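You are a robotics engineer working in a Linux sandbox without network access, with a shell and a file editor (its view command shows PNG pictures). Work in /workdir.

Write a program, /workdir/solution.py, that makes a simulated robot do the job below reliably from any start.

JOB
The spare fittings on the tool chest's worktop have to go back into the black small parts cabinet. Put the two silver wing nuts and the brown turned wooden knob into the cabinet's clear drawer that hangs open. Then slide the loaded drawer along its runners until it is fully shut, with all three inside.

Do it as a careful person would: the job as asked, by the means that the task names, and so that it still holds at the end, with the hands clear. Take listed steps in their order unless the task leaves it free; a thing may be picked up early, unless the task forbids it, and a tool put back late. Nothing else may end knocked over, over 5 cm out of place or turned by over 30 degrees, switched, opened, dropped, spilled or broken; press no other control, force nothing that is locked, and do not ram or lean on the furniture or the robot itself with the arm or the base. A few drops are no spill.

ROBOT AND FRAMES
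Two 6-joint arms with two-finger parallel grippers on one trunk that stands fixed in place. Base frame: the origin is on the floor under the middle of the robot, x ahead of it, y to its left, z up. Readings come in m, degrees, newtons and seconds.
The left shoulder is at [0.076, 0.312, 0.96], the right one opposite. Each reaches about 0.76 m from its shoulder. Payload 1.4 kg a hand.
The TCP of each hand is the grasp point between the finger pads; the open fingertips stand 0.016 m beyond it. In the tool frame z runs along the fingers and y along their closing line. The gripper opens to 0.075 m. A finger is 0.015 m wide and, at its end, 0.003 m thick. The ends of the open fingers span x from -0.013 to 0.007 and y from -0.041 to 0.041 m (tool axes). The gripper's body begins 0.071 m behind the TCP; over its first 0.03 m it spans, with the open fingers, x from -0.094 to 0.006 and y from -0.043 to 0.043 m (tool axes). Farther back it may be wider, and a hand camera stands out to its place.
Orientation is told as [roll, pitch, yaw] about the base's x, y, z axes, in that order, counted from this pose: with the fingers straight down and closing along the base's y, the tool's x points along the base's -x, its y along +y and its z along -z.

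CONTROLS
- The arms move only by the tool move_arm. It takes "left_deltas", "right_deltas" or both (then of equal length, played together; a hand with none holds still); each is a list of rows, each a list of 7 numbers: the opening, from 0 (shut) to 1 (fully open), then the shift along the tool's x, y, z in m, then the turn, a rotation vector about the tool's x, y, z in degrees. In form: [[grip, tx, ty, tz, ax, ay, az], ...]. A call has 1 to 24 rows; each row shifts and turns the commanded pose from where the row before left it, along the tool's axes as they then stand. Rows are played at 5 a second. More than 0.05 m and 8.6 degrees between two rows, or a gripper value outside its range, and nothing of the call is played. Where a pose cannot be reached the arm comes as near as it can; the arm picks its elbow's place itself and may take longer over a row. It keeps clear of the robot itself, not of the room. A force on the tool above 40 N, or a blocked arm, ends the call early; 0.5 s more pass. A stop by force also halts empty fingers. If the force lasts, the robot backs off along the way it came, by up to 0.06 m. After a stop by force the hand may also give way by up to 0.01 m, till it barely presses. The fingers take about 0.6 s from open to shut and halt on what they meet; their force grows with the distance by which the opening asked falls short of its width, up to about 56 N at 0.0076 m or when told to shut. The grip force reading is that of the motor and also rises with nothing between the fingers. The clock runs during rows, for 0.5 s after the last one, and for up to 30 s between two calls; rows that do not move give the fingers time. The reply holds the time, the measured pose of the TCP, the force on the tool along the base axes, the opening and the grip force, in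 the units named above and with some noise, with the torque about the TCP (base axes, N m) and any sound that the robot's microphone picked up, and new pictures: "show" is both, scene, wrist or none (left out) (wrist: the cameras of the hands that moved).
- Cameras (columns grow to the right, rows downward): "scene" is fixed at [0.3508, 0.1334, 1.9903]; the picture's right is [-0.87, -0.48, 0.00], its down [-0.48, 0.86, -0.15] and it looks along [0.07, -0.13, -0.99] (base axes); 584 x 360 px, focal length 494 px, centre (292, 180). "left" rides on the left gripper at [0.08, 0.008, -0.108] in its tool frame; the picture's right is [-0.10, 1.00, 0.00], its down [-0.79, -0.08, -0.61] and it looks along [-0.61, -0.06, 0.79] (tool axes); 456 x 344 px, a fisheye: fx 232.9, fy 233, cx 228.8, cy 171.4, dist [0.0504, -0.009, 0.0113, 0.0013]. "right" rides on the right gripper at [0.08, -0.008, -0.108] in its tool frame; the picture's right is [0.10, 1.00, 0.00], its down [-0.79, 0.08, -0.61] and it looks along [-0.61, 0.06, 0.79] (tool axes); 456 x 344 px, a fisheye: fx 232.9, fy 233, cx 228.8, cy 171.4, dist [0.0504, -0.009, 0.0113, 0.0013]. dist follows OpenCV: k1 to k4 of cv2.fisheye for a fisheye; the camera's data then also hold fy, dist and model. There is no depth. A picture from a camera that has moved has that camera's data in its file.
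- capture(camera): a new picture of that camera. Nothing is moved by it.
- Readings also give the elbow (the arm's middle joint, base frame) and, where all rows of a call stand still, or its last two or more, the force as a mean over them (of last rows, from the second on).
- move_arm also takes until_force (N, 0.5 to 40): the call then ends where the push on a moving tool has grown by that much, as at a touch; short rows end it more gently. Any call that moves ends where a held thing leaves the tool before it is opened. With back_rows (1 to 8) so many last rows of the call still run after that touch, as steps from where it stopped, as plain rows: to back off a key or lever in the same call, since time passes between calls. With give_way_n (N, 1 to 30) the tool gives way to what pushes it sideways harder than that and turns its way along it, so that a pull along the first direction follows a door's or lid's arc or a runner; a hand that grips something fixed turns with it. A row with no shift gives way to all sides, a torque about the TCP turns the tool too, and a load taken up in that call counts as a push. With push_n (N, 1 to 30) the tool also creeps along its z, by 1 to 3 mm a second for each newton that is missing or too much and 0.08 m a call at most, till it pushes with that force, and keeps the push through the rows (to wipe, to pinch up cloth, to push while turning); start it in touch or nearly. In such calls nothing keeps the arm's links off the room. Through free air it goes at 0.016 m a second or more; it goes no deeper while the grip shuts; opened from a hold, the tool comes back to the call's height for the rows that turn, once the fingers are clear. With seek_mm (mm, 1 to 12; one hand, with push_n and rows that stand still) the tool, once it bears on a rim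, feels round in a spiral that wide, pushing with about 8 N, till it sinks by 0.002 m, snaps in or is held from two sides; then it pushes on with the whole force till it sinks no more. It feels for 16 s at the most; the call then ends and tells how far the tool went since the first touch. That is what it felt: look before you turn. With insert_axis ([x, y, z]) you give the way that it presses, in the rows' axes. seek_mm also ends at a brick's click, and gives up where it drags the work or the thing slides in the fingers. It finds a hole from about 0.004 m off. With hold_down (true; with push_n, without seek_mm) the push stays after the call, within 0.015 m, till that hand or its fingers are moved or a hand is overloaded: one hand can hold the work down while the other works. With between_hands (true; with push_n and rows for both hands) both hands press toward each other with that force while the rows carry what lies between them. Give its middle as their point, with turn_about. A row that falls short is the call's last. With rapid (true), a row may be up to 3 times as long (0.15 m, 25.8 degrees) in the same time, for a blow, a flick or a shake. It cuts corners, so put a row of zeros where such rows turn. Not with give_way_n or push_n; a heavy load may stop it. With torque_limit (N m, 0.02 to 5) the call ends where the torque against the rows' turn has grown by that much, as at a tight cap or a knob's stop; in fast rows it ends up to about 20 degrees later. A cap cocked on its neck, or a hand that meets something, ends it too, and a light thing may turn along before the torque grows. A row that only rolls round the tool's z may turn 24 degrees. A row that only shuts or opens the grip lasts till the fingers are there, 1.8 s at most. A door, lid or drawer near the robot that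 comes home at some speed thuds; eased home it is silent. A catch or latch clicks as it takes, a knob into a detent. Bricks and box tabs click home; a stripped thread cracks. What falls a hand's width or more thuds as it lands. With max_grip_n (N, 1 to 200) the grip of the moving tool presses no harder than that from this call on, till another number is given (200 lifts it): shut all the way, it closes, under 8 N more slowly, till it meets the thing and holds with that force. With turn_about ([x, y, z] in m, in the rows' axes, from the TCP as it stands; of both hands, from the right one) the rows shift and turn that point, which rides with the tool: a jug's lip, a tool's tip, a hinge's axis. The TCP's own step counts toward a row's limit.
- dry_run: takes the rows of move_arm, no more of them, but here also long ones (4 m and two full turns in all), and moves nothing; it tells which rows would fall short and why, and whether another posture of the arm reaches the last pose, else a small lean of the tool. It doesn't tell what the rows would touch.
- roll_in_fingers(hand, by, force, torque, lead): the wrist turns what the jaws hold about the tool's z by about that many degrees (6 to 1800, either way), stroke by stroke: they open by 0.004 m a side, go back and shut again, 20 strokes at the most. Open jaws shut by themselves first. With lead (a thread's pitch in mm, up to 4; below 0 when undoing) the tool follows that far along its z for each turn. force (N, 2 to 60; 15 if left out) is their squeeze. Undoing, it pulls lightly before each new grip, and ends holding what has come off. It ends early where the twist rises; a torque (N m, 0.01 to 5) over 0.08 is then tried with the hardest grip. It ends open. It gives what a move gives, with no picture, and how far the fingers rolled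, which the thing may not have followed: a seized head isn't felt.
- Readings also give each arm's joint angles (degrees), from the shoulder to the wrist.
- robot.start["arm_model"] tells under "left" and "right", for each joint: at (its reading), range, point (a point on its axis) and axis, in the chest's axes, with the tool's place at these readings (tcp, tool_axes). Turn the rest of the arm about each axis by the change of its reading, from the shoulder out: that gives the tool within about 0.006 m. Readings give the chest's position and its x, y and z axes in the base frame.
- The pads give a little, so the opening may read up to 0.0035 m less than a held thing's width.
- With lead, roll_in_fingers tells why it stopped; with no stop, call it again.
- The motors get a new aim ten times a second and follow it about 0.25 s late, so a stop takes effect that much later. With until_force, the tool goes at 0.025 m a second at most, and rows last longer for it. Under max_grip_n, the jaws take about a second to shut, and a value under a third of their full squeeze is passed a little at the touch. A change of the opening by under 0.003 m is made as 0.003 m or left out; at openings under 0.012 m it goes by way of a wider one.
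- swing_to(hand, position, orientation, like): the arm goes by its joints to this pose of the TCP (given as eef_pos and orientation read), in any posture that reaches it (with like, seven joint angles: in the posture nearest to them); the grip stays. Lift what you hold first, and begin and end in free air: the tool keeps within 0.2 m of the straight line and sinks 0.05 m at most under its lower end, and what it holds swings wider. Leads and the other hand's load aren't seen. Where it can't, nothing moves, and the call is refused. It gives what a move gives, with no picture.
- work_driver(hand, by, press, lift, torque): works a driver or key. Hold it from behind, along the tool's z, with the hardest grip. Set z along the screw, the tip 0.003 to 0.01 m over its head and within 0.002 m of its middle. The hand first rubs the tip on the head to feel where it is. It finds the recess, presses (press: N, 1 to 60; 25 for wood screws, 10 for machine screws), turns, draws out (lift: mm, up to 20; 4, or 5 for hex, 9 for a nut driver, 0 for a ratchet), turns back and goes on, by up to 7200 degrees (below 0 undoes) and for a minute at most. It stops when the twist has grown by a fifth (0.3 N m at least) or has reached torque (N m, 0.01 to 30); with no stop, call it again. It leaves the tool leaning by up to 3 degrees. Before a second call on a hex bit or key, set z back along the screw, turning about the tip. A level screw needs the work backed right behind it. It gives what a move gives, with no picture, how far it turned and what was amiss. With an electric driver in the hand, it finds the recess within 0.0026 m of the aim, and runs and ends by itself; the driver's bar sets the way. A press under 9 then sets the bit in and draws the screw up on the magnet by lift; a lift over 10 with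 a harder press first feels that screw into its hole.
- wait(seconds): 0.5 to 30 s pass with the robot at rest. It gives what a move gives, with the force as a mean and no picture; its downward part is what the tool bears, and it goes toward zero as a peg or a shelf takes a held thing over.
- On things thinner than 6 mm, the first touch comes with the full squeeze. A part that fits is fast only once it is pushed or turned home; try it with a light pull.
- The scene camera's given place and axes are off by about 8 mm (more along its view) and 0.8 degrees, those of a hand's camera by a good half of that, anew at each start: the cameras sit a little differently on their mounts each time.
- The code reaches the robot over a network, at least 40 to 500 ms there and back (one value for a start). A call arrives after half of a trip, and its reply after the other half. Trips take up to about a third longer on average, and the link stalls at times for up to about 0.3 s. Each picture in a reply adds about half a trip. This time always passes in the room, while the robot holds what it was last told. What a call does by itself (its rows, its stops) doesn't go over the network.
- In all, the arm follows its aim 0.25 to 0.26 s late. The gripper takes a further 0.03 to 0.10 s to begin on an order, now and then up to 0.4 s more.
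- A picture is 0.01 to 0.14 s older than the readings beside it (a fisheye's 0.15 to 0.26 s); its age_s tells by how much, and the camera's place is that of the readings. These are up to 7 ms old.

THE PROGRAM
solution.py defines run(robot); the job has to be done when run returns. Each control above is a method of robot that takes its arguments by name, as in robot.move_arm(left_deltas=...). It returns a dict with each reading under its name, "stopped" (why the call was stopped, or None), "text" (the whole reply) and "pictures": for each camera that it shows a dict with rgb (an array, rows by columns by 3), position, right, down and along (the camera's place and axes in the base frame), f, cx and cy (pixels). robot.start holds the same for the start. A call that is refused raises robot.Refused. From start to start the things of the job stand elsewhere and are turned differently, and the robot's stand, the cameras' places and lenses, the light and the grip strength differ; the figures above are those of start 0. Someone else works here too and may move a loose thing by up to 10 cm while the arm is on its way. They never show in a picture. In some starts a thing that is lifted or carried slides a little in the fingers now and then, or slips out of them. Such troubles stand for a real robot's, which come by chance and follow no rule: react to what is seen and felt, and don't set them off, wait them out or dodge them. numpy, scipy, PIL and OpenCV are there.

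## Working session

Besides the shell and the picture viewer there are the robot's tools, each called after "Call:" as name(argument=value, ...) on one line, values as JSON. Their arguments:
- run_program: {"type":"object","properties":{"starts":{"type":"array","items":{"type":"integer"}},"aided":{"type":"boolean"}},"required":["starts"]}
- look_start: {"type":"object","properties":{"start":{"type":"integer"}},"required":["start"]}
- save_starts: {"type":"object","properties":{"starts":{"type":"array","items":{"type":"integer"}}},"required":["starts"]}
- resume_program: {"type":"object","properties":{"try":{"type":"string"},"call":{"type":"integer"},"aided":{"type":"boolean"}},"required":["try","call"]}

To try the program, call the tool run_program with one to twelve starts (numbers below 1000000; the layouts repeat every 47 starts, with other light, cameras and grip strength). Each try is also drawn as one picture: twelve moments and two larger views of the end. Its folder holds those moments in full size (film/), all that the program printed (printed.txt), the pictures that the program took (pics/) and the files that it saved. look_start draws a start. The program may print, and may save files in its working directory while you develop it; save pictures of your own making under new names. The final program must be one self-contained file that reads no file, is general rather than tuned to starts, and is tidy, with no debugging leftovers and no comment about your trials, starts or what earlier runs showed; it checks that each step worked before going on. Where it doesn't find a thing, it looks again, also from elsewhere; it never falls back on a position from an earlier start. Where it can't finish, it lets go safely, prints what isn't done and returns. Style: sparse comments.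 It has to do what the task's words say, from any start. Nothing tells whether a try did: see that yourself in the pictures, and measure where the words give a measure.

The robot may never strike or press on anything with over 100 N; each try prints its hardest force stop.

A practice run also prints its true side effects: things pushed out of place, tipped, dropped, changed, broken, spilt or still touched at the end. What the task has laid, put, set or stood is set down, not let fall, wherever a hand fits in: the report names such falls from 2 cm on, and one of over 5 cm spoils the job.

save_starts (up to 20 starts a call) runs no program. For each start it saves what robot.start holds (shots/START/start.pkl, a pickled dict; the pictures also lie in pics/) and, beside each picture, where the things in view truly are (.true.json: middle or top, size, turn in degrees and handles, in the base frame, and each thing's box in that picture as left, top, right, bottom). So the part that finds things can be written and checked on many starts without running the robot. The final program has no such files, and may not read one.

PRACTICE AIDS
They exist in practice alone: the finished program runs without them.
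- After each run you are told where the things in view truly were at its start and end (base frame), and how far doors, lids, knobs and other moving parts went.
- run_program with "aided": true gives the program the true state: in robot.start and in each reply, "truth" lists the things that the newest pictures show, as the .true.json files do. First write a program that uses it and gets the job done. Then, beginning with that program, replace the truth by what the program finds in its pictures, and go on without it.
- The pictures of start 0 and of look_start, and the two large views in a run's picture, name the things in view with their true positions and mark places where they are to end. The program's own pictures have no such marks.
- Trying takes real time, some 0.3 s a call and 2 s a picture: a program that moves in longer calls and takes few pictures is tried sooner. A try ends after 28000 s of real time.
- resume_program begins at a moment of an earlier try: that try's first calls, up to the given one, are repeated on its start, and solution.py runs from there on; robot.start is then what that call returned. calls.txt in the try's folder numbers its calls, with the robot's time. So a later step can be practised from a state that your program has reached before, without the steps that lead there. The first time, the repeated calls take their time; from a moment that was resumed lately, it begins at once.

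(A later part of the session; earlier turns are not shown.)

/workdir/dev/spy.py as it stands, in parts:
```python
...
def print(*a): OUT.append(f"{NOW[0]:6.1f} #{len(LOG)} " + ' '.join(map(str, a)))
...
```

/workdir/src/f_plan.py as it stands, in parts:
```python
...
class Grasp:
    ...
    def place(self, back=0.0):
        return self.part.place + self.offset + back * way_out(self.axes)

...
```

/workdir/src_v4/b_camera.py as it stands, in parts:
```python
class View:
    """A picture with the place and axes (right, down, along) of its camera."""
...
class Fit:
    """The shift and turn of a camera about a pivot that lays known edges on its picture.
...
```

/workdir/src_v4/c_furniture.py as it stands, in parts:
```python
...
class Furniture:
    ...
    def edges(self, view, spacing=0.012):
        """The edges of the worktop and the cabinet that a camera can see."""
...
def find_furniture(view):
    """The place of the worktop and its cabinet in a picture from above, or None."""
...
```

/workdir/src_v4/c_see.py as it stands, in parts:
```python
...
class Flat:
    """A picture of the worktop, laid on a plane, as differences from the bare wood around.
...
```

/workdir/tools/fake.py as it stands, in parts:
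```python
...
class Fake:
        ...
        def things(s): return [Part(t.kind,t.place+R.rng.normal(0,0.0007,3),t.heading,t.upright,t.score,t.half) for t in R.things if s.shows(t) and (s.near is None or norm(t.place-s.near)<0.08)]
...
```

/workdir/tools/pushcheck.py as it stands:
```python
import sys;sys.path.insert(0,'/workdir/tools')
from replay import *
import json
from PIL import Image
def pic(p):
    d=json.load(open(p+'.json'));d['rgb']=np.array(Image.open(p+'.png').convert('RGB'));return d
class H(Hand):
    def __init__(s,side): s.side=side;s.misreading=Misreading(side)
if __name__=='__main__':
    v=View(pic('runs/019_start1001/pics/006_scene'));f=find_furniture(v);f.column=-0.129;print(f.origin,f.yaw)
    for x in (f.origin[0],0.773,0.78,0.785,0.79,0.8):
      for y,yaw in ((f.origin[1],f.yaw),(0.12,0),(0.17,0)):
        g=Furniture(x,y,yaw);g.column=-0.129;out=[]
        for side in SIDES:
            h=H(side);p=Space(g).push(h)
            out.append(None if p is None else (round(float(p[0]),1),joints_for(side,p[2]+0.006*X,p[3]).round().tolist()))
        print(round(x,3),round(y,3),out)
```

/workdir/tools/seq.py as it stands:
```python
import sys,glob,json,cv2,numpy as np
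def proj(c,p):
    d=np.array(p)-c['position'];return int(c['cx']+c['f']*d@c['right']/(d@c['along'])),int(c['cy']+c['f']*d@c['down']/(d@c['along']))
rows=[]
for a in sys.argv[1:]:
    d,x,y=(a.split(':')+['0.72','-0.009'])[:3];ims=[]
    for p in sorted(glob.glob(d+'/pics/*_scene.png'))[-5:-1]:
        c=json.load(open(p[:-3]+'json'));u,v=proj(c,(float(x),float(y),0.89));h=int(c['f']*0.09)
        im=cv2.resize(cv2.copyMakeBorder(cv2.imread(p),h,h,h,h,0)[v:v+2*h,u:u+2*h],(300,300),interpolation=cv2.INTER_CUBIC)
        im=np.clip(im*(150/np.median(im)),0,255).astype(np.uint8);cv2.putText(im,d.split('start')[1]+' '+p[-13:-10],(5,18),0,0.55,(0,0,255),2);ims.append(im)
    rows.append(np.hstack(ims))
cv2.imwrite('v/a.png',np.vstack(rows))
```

View /workdir/v/a.png

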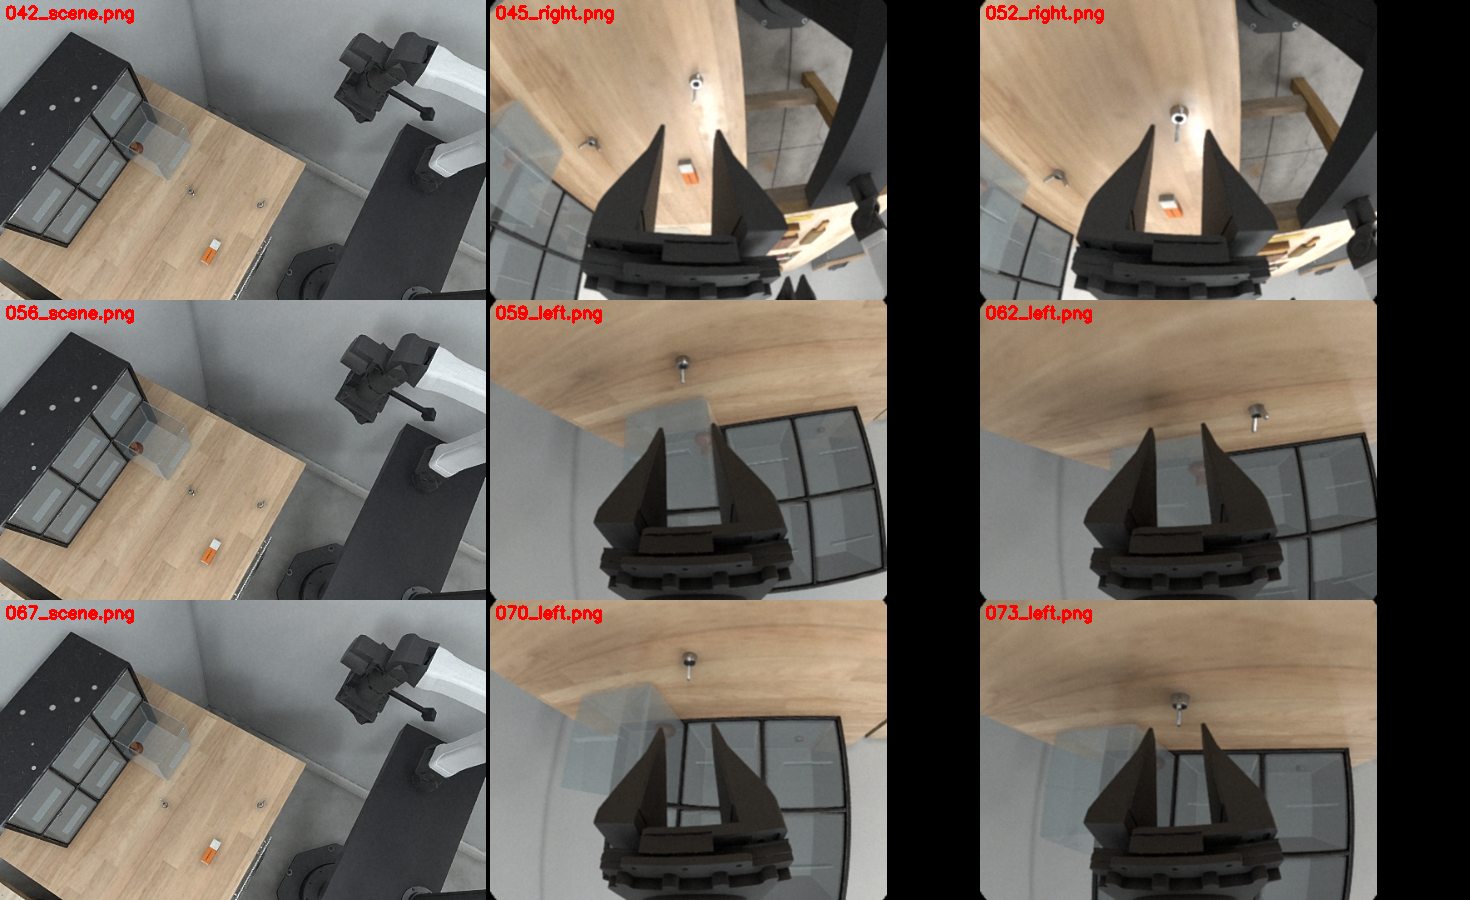

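Call:
run_program(starts=[3008,3009,3010,3012,3013,3015,3017,3018], aided=false)

```text
start 3008: the program ran to its end; ended at 183 s after 86 calls; force stops 0; side effects: none; picture: runs/022_start3008/film.png
truly, at the start (base frame, m): wing nut middle [0.471, 0.19, 0.88], turned 103.0 degrees; bottom right small parts cabinet drawer inside top [0.667, -0.009, 0.882], turned -90.0 degrees; wing nut middle [0.357, 0.074, 0.88], turned 71.0 degrees; turned wooden knob middle [0.562, 0.149, 0.889], turned -125.0 degrees; bottom right small parts cabinet drawer middle [0.666, -0.009, 0.93], slid to 0.1248 (shut 0.0, open 0.125); ruler middle [0.23, 0.52, 0.851], turned 0.0 degrees; sanding block middle [0.17, 0.59, 0.865], turned -10.0 degrees; eraser middle [0.359, 0.3, 0.876], turned -90.0 degrees; wax tin lid middle [0.37, 0.63, 0.881], turned -90.0 degrees; wax tin middle [0.37, 0.63, 0.866], turned -90.0 degrees; wood shaving middle [0.109, 0.667, 0.853], turned 39.0 degrees; wood shaving middle [0.285, 0.7, 0.852], turned 18.0 degrees; oil bottle cap middle [0.46, 0.77, 1.003], turned -90.0 degrees; oil bottle middle [0.46, 0.77, 0.929], turned -90.0 degrees; walnut panel middle [0.15, 0.81, 0.861], turned -93.0 degrees; pencil middle [0.245, 0.85, 0.854], turned -86.0 degrees
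truly, at the end (base frame, m): wing nut middle [0.772, -0.031, 0.887], turned 107.0 degrees; bottom right small parts cabinet drawer inside top [0.792, -0.009, 0.882], turned -90.0 degrees; wing nut middle [0.804, -0.01, 0.891], turned 113.0 degrees; turned wooden knob middle [0.774, 0.029, 0.897], turned 88.0 degrees; bottom right small parts cabinet drawer middle [0.79, -0.009, 0.93], slid to -0.0 (shut 0.0, open 0.125); ruler middle [0.23, 0.52, 0.851], turned 0.0 degrees; eraser middle [0.359, 0.3, 0.876], turned -90.0 degrees; wax tin lid middle [0.37, 0.63, 0.881], turned -90.0 degrees; wax tin middle [0.37, 0.63, 0.866], turned -90.0 degrees; oil bottle middle [0.46, 0.77, 0.929], turned -90.0 degrees
truly, parts that move: bottom right small parts cabinet drawer slides from 0 (shut) to 125 (open) mm: 124.8 at the start, -0 to 124.8 on the way, -0 at the end; top tool chest drawer slides from 0 (shut) to 445 (open) mm: 0 at the start, 0 to 0 on the way, 0 at the end; top left small parts cabinet drawer slides from 0 (shut) to 125 (open) mm: 0 at the start, 0 to 0 on the way, 0 at the end; top middle small parts cabinet drawer slides from 0 (shut) to 125 (open) mm: 0 at the start, 0 to 0 on the way, 0 at the end; bottom left small parts cabinet drawer slides from 0 (shut) to 125 (open) mm: 0 at the start, 0 to 0 on the way, 0 at the end; bottom middle small parts cabinet drawer slides from 0 (shut) to 125 (open) mm: 0 at the start, 0 to 0 on the way, 0 at the end; top right small parts cabinet drawer slides from 0 (shut) to 125 (open) mm: 0 at the start, 0 to 0 on the way, 0 at the end; second tool chest drawer slides from 0 (shut) to 445 (open) mm: 0 at the start, 0 to 0 on the way, 0 at the end
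Done: the wing nuts and the knob are in the drawer, and it is shut.

start 3009: the program ran to its end; ended at 165 s after 85 calls; force stops 0; side effects: none; picture: runs/022_start3009/film.png
truly, at the start (base frame, m): wing nut middle [0.399, 0.164, 0.88], turned -3.0 degrees; bottom right small parts cabinet drawer inside top [0.717, -0.009, 0.882], turned -90.0 degrees; wing nut middle [0.387, 0.0, 0.88], turned 31.0 degrees; turned wooden knob middle [0.577, -0.07, 0.889], turned -164.0 degrees; bottom right small parts cabinet drawer middle [0.716, -0.009, 0.93], slid to 0.1248 (shut 0.0, open 0.125); eraser middle [0.45, 0.263, 0.876], turned -90.0 degrees; ruler middle [0.28, 0.52, 0.851], turned 0.0 degrees; sanding block middle [0.22, 0.59, 0.865], turned -10.0 degrees; wax tin lid middle [0.42, 0.63, 0.881], turned -90.0 degrees; wax tin middle [0.42, 0.63, 0.866], turned -90.0 degrees; top tool chest drawer middle [0.576, 0.12, 0.744], slid to 0.0 (shut 0.0, open 0.445); second tool chest drawer middle [0.576, 0.12, 0.609], slid to 0.0 (shut 0.0, open 0.445)
truly, at the end (base frame, m): wing nut middle [0.861, -0.046, 0.892], turned -109.0 degrees; bottom right small parts cabinet drawer inside top [0.842, -0.009, 0.882], turned -90.0 degrees; turned wooden knob middle [0.832, 0.024, 0.901], turned 134.0 degrees; bottom right small parts cabinet drawer middle [0.84, -0.009, 0.93], slid to -0.0 (shut 0.0, open 0.125); ruler middle [0.28, 0.52, 0.851], turned 0.0 degrees; sanding block middle [0.22, 0.59, 0.865], turned -10.0 degrees; wax tin lid middle [0.42, 0.63, 0.881], turned -90.0 degrees; wax tin middle [0.42, 0.63, 0.866], turned -90.0 degrees; eraser middle [0.45, 0.263, 0.876], turned -90.0 degrees; walnut panel middle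 [0.2, 0.81, 0.861], turned -93.0 degrees; leather strop middle [0.05, 0.745, 0.86], turned -90.0 degrees; oil bottle middle [0.51, 0.77, 0.929], turned -90.0 degrees; pencil middle [0.295, 0.85, 0.854], turned -86.0 degrees
truly, parts that move: bottom right small parts cabinet drawer slides from 0 (shut) to 125 (open) mm: 124.8 at the start, -0 to 124.8 on the way, -0 at the end; top tool chest drawer slides from 0 (shut) to 445 (open) mm: 0 at the start, 0 to 0 on the way, 0 at the end; second tool chest drawer slides from 0 (shut) to 445 (open) mm: 0 at the start, 0 to 0 on the way, 0 at the end; top left small parts cabinet drawer slides from 0 (shut) to 125 (open) mm: 0 at the start, 0 to 0 on the way, 0 at the end; top middle small parts cabinet drawer slides from 0 (shut) to 125 (open) mm: 0 at the start, 0 to 0 on the way, 0 at the end; bottom left small parts cabinet drawer slides from 0 (shut) to 125 (open) mm: 0 at the start, 0 to 0 on the way, 0 at the end; bottom middle small parts cabinet drawer slides from 0 (shut) to 125 (open) mm: 0 at the start, 0 to 0 on the way, 0 at the end; top right small parts cabinet drawer slides from 0 (shut) to 125 (open) mm: 0 at the start, 0 to 0 on the way, 0 at the end
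Done: the wing nuts and the knob are in the drawer, and it is shut.

start 3010: the program ran to its end; ended at 196 s after 101 calls; force stops 0; side effects: none; picture: runs/022_start3010/film.png
truly, at the start (base frame, m): wing nut middle [0.516, 0.061, 0.88], turned -18.0 degrees; bottom right small parts cabinet drawer inside top [0.717, -0.009, 0.882], turned -90.0 degrees; wing nut middle [0.527, 0.111, 0.88], turned -63.0 degrees; turned wooden knob middle [0.531, -0.02, 0.889], turned 131.0 degrees; bottom right small parts cabinet drawer middle [0.716, -0.009, 0.93], slid to 0.1248 (shut 0.0, open 0.125); eraser middle [0.418, 0.3, 0.876], turned -90.0 degrees; ruler middle [0.28, 0.52, 0.851], turned 0.0 degrees; wax tin lid middle [0.42, 0.63, 0.881], turned -90.0 degrees; wax tin middle [0.42, 0.63, 0.866], turned -90.0 degrees; top tool chest drawer middle [0.576, 0.12, 0.744], slid to 0.0 (shut 0.0, open 0.445); second tool chest drawer middle [0.576, 0.12, 0.609], slid to 0.0 (shut 0.0, open 0.445)
truly, at the end (base frame, m): wing nut middle [0.83, 0.009, 0.891], turned -1.0 degrees; bottom right small parts cabinet drawer inside top [0.842, -0.009, 0.882], turned -90.0 degrees; wing nut middle [0.844, 0.004, 0.887], turned 37.0 degrees; turned wooden knob middle [0.893, -0.042, 0.897], turned 52.0 degrees; bottom right small parts cabinet drawer middle [0.84, -0.009, 0.93], slid to -0.0 (shut 0.0, open 0.125); ruler middle [0.28, 0.52, 0.851], turned 0.0 degrees; eraser middle [0.418, 0.3, 0.876], turned -90.0 degrees; wax tin lid middle [0.42, 0.63, 0.881], turned -90.0 degrees; wax tin middle [0.42, 0.63, 0.866], turned -90.0 degrees
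truly, parts that move: bottom right small parts cabinet drawer slides from 0 (shut) to 125 (open) mm: 124.8 at the start, -0 to 124.8 on the way, -0 at the end; top tool chest drawer slides from 0 (shut) to 445 (open) mm: 0 at the start, 0 to 0 on the way, 0 at the end; second tool chest drawer slides from 0 (shut) to 445 (open) mm: 0 at the start, 0 to 0 on the way, 0 at the end; top left small parts cabinet drawer slides from 0 (shut) to 125 (open) mm: 0 at the start, 0 to 0 on the way, 0 at the end; top middle small parts cabinet drawer slides from 0 (shut) to 125 (open) mm: 0 at the start, 0 to 0 on the way, 0 at the end; bottom left small parts cabinet drawer slides from 0 (shut) to 125 (open) mm: 0 at the start, 0 to 0 on the way, 0 at the end; bottom middle small parts cabinet drawer slides from 0 (shut) to 125 (open) mm: 0 at the start, 0 to 0 on the way, 0 at the end; top right small parts cabinet drawer slides from 0 (shut) to 125 (open) mm: 0 at the start, 0 to 0 on the way, 0 at the end
Trying again: the knob isn't where it was seen.
Done: the wing nuts and the knob are in the drawer, and it is shut.

start 3012: the program ran to its end; ended at 181 s after 92 calls; force stops 0; side effects: none; picture: runs/022_start3012/film.png
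truly, at the start (base frame, m): wing nut middle [0.488, 0.128, 0.88], turned -132.0 degrees; bottom right small parts cabinet drawer inside top [0.717, 0.041, 0.882], turned -90.0 degrees; wing nut middle [0.572, 0.007, 0.88], turned -98.0 degrees; turned wooden knob middle [0.49, 0.038, 0.889], turned -55.0 degrees; bottom right small parts cabinet drawer middle [0.716, 0.041, 0.93], slid to 0.1248 (shut 0.0, open 0.125); eraser middle [0.508, 0.35, 0.876], turned -90.0 degrees; ruler middle [0.28, 0.57, 0.851], turned 0.0 degrees; top tool chest drawer middle [0.576, 0.17, 0.744], slid to 0.0 (shut 0.0, open 0.445); sanding block middle [0.22, 0.64, 0.865], turned -10.0 degrees; wax tin lid middle [0.42, 0.68, 0.881], turned -90.0 degrees; wax tin middle [0.42, 0.68, 0.866], turned -90.0 degrees; second tool chest drawer middle [0.576, 0.17, 0.609], slid to 0.0 (shut 0.0, open 0.445)
truly, at the end (base frame, m): wing nut middle [0.842, 0.039, 0.888], turned 88.0 degrees; bottom right small parts cabinet drawer inside top [0.842, 0.041, 0.882], turned -90.0 degrees; wing nut middle [0.825, 0.035, 0.891], turned -168.0 degrees; turned wooden knob middle [0.889, 0.008, 0.901], turned -71.0 degrees; bottom right small parts cabinet drawer middle [0.84, 0.041, 0.93], slid to -0.0 (shut 0.0, open 0.125); ruler middle [0.28, 0.57, 0.851], turned 0.0 degrees; sanding block middle [0.22, 0.64, 0.865], turned -10.0 degrees; wax tin lid middle [0.42, 0.68, 0.881], turned -90.0 degrees; wax tin middle [0.42, 0.68, 0.866], turned -90.0 degrees; eraser middle [0.508, 0.35, 0.876], turned -90.0 degrees; walnut panel middle [0.2, 0.86, 0.861], turned -93.0 degrees
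truly, parts that move: bottom right small parts cabinet drawer slides from 0 (shut) to 125 (open) mm: 124.8 at the start, -0 to 124.8 on the way, -0 at the end; top tool chest drawer slides from 0 (shut) to 445 (open) mm: 0 at the start, 0 to 0 on the way, 0 at the end; second tool chest drawer slides from 0 (shut) to 445 (open) mm: 0 at the start, 0 to 0 on the way, 0 at the end; top middle small parts cabinet drawer slides from 0 (shut) to 125 (open) mm: 0 at the start, 0 to 0 on the way, 0 at the end; top left small parts cabinet drawer slides from 0 (shut) to 125 (open) mm: 0 at the start, 0 to 0 on the way, 0 at the end; bottom middle small parts cabinet drawer slides from 0 (shut) to 125 (open) mm: 0 at the start, 0 to 0 on the way, 0 at the end; bottom left small parts cabinet drawer slides from 0 (shut) to 125 (open) mm: 0 at the start, 0 to 0 on the way, 0 at the end; top right small parts cabinet drawer slides from 0 (shut) to 125 (open) mm: 0 at the start, 0 to 0 on the way, 0 at the end
Done: the wing nuts and the knob are in the drawer, and it is shut.

start 3013: the program ran to its end; ended at 191 s after 93 calls; force stops 0; side effects: none; picture: runs/022_start3013/film.png
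truly, at the start (base frame, m): wing nut middle [0.528, 0.147, 0.88], turned 54.0 degrees; bottom right small parts cabinet drawer inside top [0.667, -0.009, 0.882], turned -90.0 degrees; wing nut middle [0.456, 0.0, 0.88], turned -14.0 degrees; turned wooden knob middle [0.445, 0.113, 0.889], turned 139.0 degrees; bottom right small parts cabinet drawer middle [0.666, -0.009, 0.93], slid to 0.1248 (shut 0.0, open 0.125); ruler middle [0.23, 0.52, 0.851], turned 0.0 degrees; sanding block middle [0.17, 0.59, 0.865], turned -10.0 degrees; eraser middle [0.334, 0.3, 0.876], turned -90.0 degrees; wax tin lid middle [0.37, 0.63, 0.881], turned -90.0 degrees; wax tin middle [0.37, 0.63, 0.866], turned -90.0 degrees; wood shaving middle [0.109, 0.667, 0.853], turned 39.0 degrees; wood shaving middle [0.285, 0.7, 0.852], turned 18.0 degrees; oil bottle cap middle [0.46, 0.77, 1.003], turned -90.0 degrees; walnut panel middle [0.15, 0.81, 0.861], turned -93.0 degrees; oil bottle middle [0.46, 0.77, 0.929], turned -90.0 degrees; leather strop middle [0.0, 0.745, 0.86], turned -90.0 degrees
truly, at the end (base frame, m): wing nut middle [0.797, -0.018, 0.891], turned 149.0 degrees; bottom right small parts cabinet drawer inside top [0.792, -0.009, 0.882], turned -90.0 degrees; wing nut middle [0.773, -0.03, 0.887], turned -37.0 degrees; turned wooden knob middle [0.842, -0.033, 0.901], turned -97.0 degrees; bottom right small parts cabinet drawer middle [0.79, -0.009, 0.93], slid to -0.0 (shut 0.0, open 0.125); eraser middle [0.334, 0.3, 0.876], turned -90.0 degrees
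truly, parts that move: bottom right small parts cabinet drawer slides from 0 (shut) to 125 (open) mm: 124.8 at the start, -0 to 124.8 on the way, -0 at the end; top tool chest drawer slides from 0 (shut) to 445 (open) mm: 0 at the start, 0 to 0 on the way, 0 at the end; top left small parts cabinet drawer slides from 0 (shut) to 125 (open) mm: 0 at the start, 0 to 0 on the way, 0 at the end; top middle small parts cabinet drawer slides from 0 (shut) to 125 (open) mm: 0 at the start, 0 to 0 on the way, 0 at the end; bottom left small parts cabinet drawer slides from 0 (shut) to 125 (open) mm: 0 at the start, 0 to 0 on the way, 0 at the end; bottom middle small parts cabinet drawer slides from 0 (shut) to 125 (open) mm: 0 at the start, 0 to 0 on the way, 0 at the end; top right small parts cabinet drawer slides from 0 (shut) to 125 (open) mm: 0 at the start, 0 to 0 on the way, 0 at the end
Trying again: the nut isn't where it was seen.
Done: the wing nuts and the knob are in the drawer, and it is shut.

start 3015: the program ran to its end; ended at 166 s after 87 calls; force stops 0; side effects: none; picture: runs/022_start3015/film.png
truly, at the start (base frame, m): wing nut middle [0.464, -0.032, 0.88], turned -162.0 degrees; bottom right small parts cabinet drawer inside top [0.667, -0.009, 0.882], turned -90.0 degrees; wing nut middle [0.411, -0.056, 0.88], turned 115.0 degrees; turned wooden knob middle [0.574, -0.126, 0.889], turned -18.0 degrees; bottom right small parts cabinet drawer middle [0.666, -0.009, 0.93], slid to 0.1248 (shut 0.0, open 0.125); ruler middle [0.23, 0.52, 0.851], turned 0.0 degrees; sanding block middle [0.17, 0.59, 0.865], turned -10.0 degrees; wax tin lid middle [0.37, 0.63, 0.881], turned -90.0 degrees; wax tin middle [0.37,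 0.63, 0.866], turned -90.0 degrees; wood shaving middle [0.109, 0.667, 0.853], turned 39.0 degrees; wood shaving middle [0.285, 0.7, 0.852], turned 18.0 degrees; oil bottle cap middle [0.46, 0.77, 1.003], turned -90.0 degrees; eraser middle [0.4, 0.101, 0.876], turned -90.0 degrees; oil bottle middle [0.46, 0.77, 0.929], turned -90.0 degrees; walnut panel middle [0.15, 0.81, 0.861], turned -93.0 degrees; pencil middle [0.245, 0.85, 0.854], turned -86.0 degrees
truly, at the end (base frame, m): wing nut middle [0.771, 0.006, 0.887], turned -102.0 degrees; bottom right small parts cabinet drawer inside top [0.792, -0.009, 0.882], turned -90.0 degrees; wing nut middle [0.853, 0.019, 0.891], turned -80.0 degrees; turned wooden knob middle [0.849, -0.04, 0.897], turned -7.0 degrees; bottom right small parts cabinet drawer middle [0.79, -0.009, 0.93], slid to -0.0 (shut 0.0, open 0.125); eraser middle [0.4, 0.101, 0.876], turned -90.0 degrees
truly, parts that move: bottom right small parts cabinet drawer slides from 0 (shut) to 125 (open) mm: 124.8 at the start, -0 to 124.8 on the way, -0 at the end; top tool chest drawer slides from 0 (shut) to 445 (open) mm: 0 at the start, 0 to 0 on the way, 0 at the end; top left small parts cabinet drawer slides from 0 (shut) to 125 (open) mm: 0 at the start, 0 to 0 on the way, 0 at the end; top middle small parts cabinet drawer slides from 0 (shut) to 125 (open) mm: 0 at the start, 0 to 0 on the way, 0 at the end; bottom left small parts cabinet drawer slides from 0 (shut) to 125 (open) mm: 0 at the start, 0 to 0 on the way, 0 at the end; bottom middle small parts cabinet drawer slides from 0 (shut) to 125 (open) mm: 0 at the start, 0 to 0 on the way, 0 at the end; top right small parts cabinet drawer slides from 0 (shut) to 125 (open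) mm: 0 at the start, 0 to 0 on the way, 0 at the end
Done: the wing nuts and the knob are in the drawer, and it is shut.

start 3017: the program ran to its end; ended at 169 s after 92 calls; force stops 0; side effects: none; picture: runs/022_start3017/film.png
truly, at the start (base frame, m): wing nut middle [0.566, 0.09, 0.88], turned 178.0 degrees; bottom right small parts cabinet drawer inside top [0.717, -0.009, 0.882], turned -90.0 degrees; wing nut middle [0.459, 0.04, 0.88], turned 125.0 degrees; turned wooden knob middle [0.466, -0.056, 0.889], turned 172.0 degrees; bottom right small parts cabinet drawer middle [0.716, -0.009, 0.93], slid to 0.1248 (shut 0.0, open 0.125); eraser middle [0.45, 0.158, 0.876], turned -90.0 degrees; ruler middle [0.28, 0.52, 0.851], turned 0.0 degrees; sanding block middle [0.22, 0.59, 0.865], turned -10.0 degrees; wax tin lid middle [0.42, 0.63, 0.881], turned -90.0 degrees; wax tin middle [0.42, 0.63, 0.866], turned -90.0 degrees; top tool chest drawer middle [0.576, 0.12, 0.744], slid to 0.0 (shut 0.0, open 0.445); second tool chest drawer middle [0.576, 0.12, 0.609], slid to 0.0 (shut 0.0, open 0.445)
truly, at the end (base frame, m): wing nut middle [0.835, -0.017, 0.891], turned 155.0 degrees; bottom right small parts cabinet drawer inside top [0.842, -0.009, 0.882], turned -90.0 degrees; wing nut middle [0.894, -0.053, 0.892], turned 122.0 degrees; turned wooden knob middle [0.872, 0.01, 0.901], turned 162.0 degrees; bottom right small parts cabinet drawer middle [0.84, -0.009, 0.93], slid to -0.0 (shut 0.0, open 0.125); ruler middle [0.28, 0.52, 0.851], turned 0.0 degrees; sanding block middle [0.22, 0.59, 0.865], turned -10.0 degrees; wax tin lid middle [0.42, 0.63, 0.881], turned -90.0 degrees; wax tin middle [0.42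, 0.63, 0.866], turned -90.0 degrees; eraser middle [0.45, 0.158, 0.876], turned -90.0 degrees; oil bottle middle [0.51, 0.77, 0.929], turned -90.0 degrees
truly, parts that move: bottom right small parts cabinet drawer slides from 0 (shut) to 125 (open) mm: 124.8 at the start, -0 to 124.8 on the way, -0 at the end; top tool chest drawer slides from 0 (shut) to 445 (open) mm: 0 at the start, 0 to 0 on the way, 0 at the end; second tool chest drawer slides from 0 (shut) to 445 (open) mm: 0 at the start, 0 to 0 on the way, 0 at the end; top left small parts cabinet drawer slides from 0 (shut) to 125 (open) mm: 0 at the start, 0 to 0 on the way, 0 at the end; top middle small parts cabinet drawer slides from 0 (shut) to 125 (open) mm: 0 at the start, 0 to 0 on the way, 0 at the end; bottom left small parts cabinet drawer slides from 0 (shut) to 125 (open) mm: 0 at the start, 0 to 0 on the way, 0 at the end; bottom middle small parts cabinet drawer slides from 0 (shut) to 125 (open) mm: 0 at the start, 0 to 0 on the way, 0 at the end; top right small parts cabinet drawer slides from 0 (shut) to 125 (open) mm: 0 at the start, 0 to 0 on the way, 0 at the end
Done: the wing nuts and the knob are in the drawer, and it is shut.

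start 3018: the program ran to its end; ended at 172 s after 89 calls; force stops 0; side effects: none; picture: runs/022_start3018/film.png
truly, at the start (base frame, m): wing nut middle [0.544, 0.079, 0.88], turned 139.0 degrees; bottom right small parts cabinet drawer inside top [0.667, 0.041, 0.882], turned -90.0 degrees; wing nut middle [0.39, 0.087, 0.88], turned 167.0 degrees; turned wooden knob middle [0.525, -0.04, 0.889], turned -116.0 degrees; bottom right small parts cabinet drawer middle [0.666, 0.041, 0.93], slid to 0.1248 (shut 0.0, open 0.125); ruler middle [0.23, 0.57, 0.851], turned 0.0 degrees; sanding block middle [0.17, 0.64, 0.865], turned -10.0 degrees; wax tin lid middle [0.37, 0.68, 0.881], turned -90.0 degrees; wax tin middle [0.37, 0.68, 0.866], turned -90.0 degrees; wood shaving middle [0.109, 0.717, 0.853], turned 39.0 degrees; wood shaving middle [0.285, 0.75, 0.852], turned 18.0 degrees; eraser middle [0.4, 0.175, 0.876], turned -90.0 degrees; oil bottle cap middle [0.46, 0.82, 1.003], turned -90.0 degrees; oil bottle middle [0.46, 0.82, 0.929], turned -90.0 degrees; walnut panel middle [0.15, 0.86, 0.861], turned -93.0 degrees
truly, at the end (base frame, m): wing nut middle [0.826, 0.056, 0.887], turned 112.0 degrees; bottom right small parts cabinet drawer inside top [0.792, 0.041, 0.882], turned -90.0 degrees; wing nut middle [0.785, 0.026, 0.891], turned 101.0 degrees; turned wooden knob middle [0.796, 0.069, 0.901], turned 132.0 degrees; bottom right small parts cabinet drawer middle [0.79, 0.041, 0.93], slid to -0.0 (shut 0.0, open 0.125); eraser middle [0.4, 0.175, 0.876], turned -90.0 degrees
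truly, parts that move: bottom right small parts cabinet drawer slides from 0 (shut) to 125 (open) mm: 124.8 at the start, -0 to 124.8 on the way, -0 at the end; top tool chest drawer slides from 0 (shut) to 445 (open) mm: 0 at the start, 0 to 0 on the way, 0 at the end; top middle small parts cabinet drawer slides from 0 (shut) to 125 (open) mm: 0 at the start, 0 to 0 on the way, 0 at the end; top left small parts cabinet drawer slides from 0 (shut) to 125 (open) mm: 0 at the start, 0 to 0 on the way, 0 at the end; bottom middle small parts cabinet drawer slides from 0 (shut) to 125 (open) mm: 0 at the start, 0 to 0 on the way, 0 at the end; bottom left small parts cabinet drawer slides from 0 (shut) to 125 (open) mm: 0 at the start, 0 to 0 on the way, 0 at the end; top right small parts cabinet drawer slides from 0 (shut) to 125 (open) mm: 0 at the start, 0 to 0 on the way, 0 at the end; second tool chest drawer slides from 0 (shut) to 445 (open) mm: 0 at the start, 0 to 0 on the way, 0 at the end
Done: the wing nuts and the knob are in the drawer, and it is shut.
```

```bash
cd /workdir; python3 tools/seq.py runs/022_start3009; python3 - <<'EOF'
import cv2,numpy as np
cv2.imwrite('v/a.png',cv2.resize(cv2.imread('v/a.png'),None,fx=0.85,fy=0.85))
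EOF
cat > tools/moved.py <<'EOF'
"""what each picture from above shows, for runs of the final build"""
import sys;sys.path.insert(0,'/workdir/tools')
from pushcheck import *
for d in sys.argv[1:]:
    S=[p[:-4] for p in sorted(glob.glob(d+'/pics/*_scene.png'))][1:];v0=View(pic(S[0]));f=find_furniture(v0);f.column=-0.129
    v0=Fit(v0,f.edges(v0),v0.place,np.diag([0.005,0.005,0.008,0.5,0.5,0.3])).view;print(d)
    for p in S[:-1]:
        v=View(pic(p));v.place,v.axes=v0.place,v0.axes
        print('  ',p[-9:-6],[(t.kind,*np.round(t.place[:2]*1000).astype(int).tolist()) for t in Flat(v,f).things() if t.kind!='other'])
EOF
OMP_NUM_THREADS=1 python3 tools/moved.py runs/021_start2447 runs/022_start3010 runs/022_start3013
```

```text
runs/021_start2447
   006 [('knob', 480, 32), ('nut', 600, 236), ('nut', 452, 213)]
   027 [('knob', 525, 116), ('knob', 525, 116), ('nut', 452, 213), ('nut', 600, 236)]
   052 [('nut', 600, 236), ('nut', 452, 213)]
   079 [('nut', 600, 236)]
   105 []
runs/022_start3010
   006 [('knob', 528, -27), ('knob', 528, -27), ('nut', 512, 54), ('nut', 523, 105)]
   025 [('knob', 579, 38), ('knob', 579, 38), ('nut', 512, 54), ('nut', 523, 104)]
   051 [('nut', 512, 54), ('nut', 523, 105)]
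   080 [('nut', 512, 54)]
   106 []
runs/022_start3013
   005 [('knob', 441, 124), ('nut', 525, 157), ('nut', 451, 10)]
   041 [('nut', 525, 157), ('nut', 451, 10)]
   047 [('nut', 525, 157), ('nut', 478, 66)]
   072 [('nut', 525, 157)]
   098 []
```

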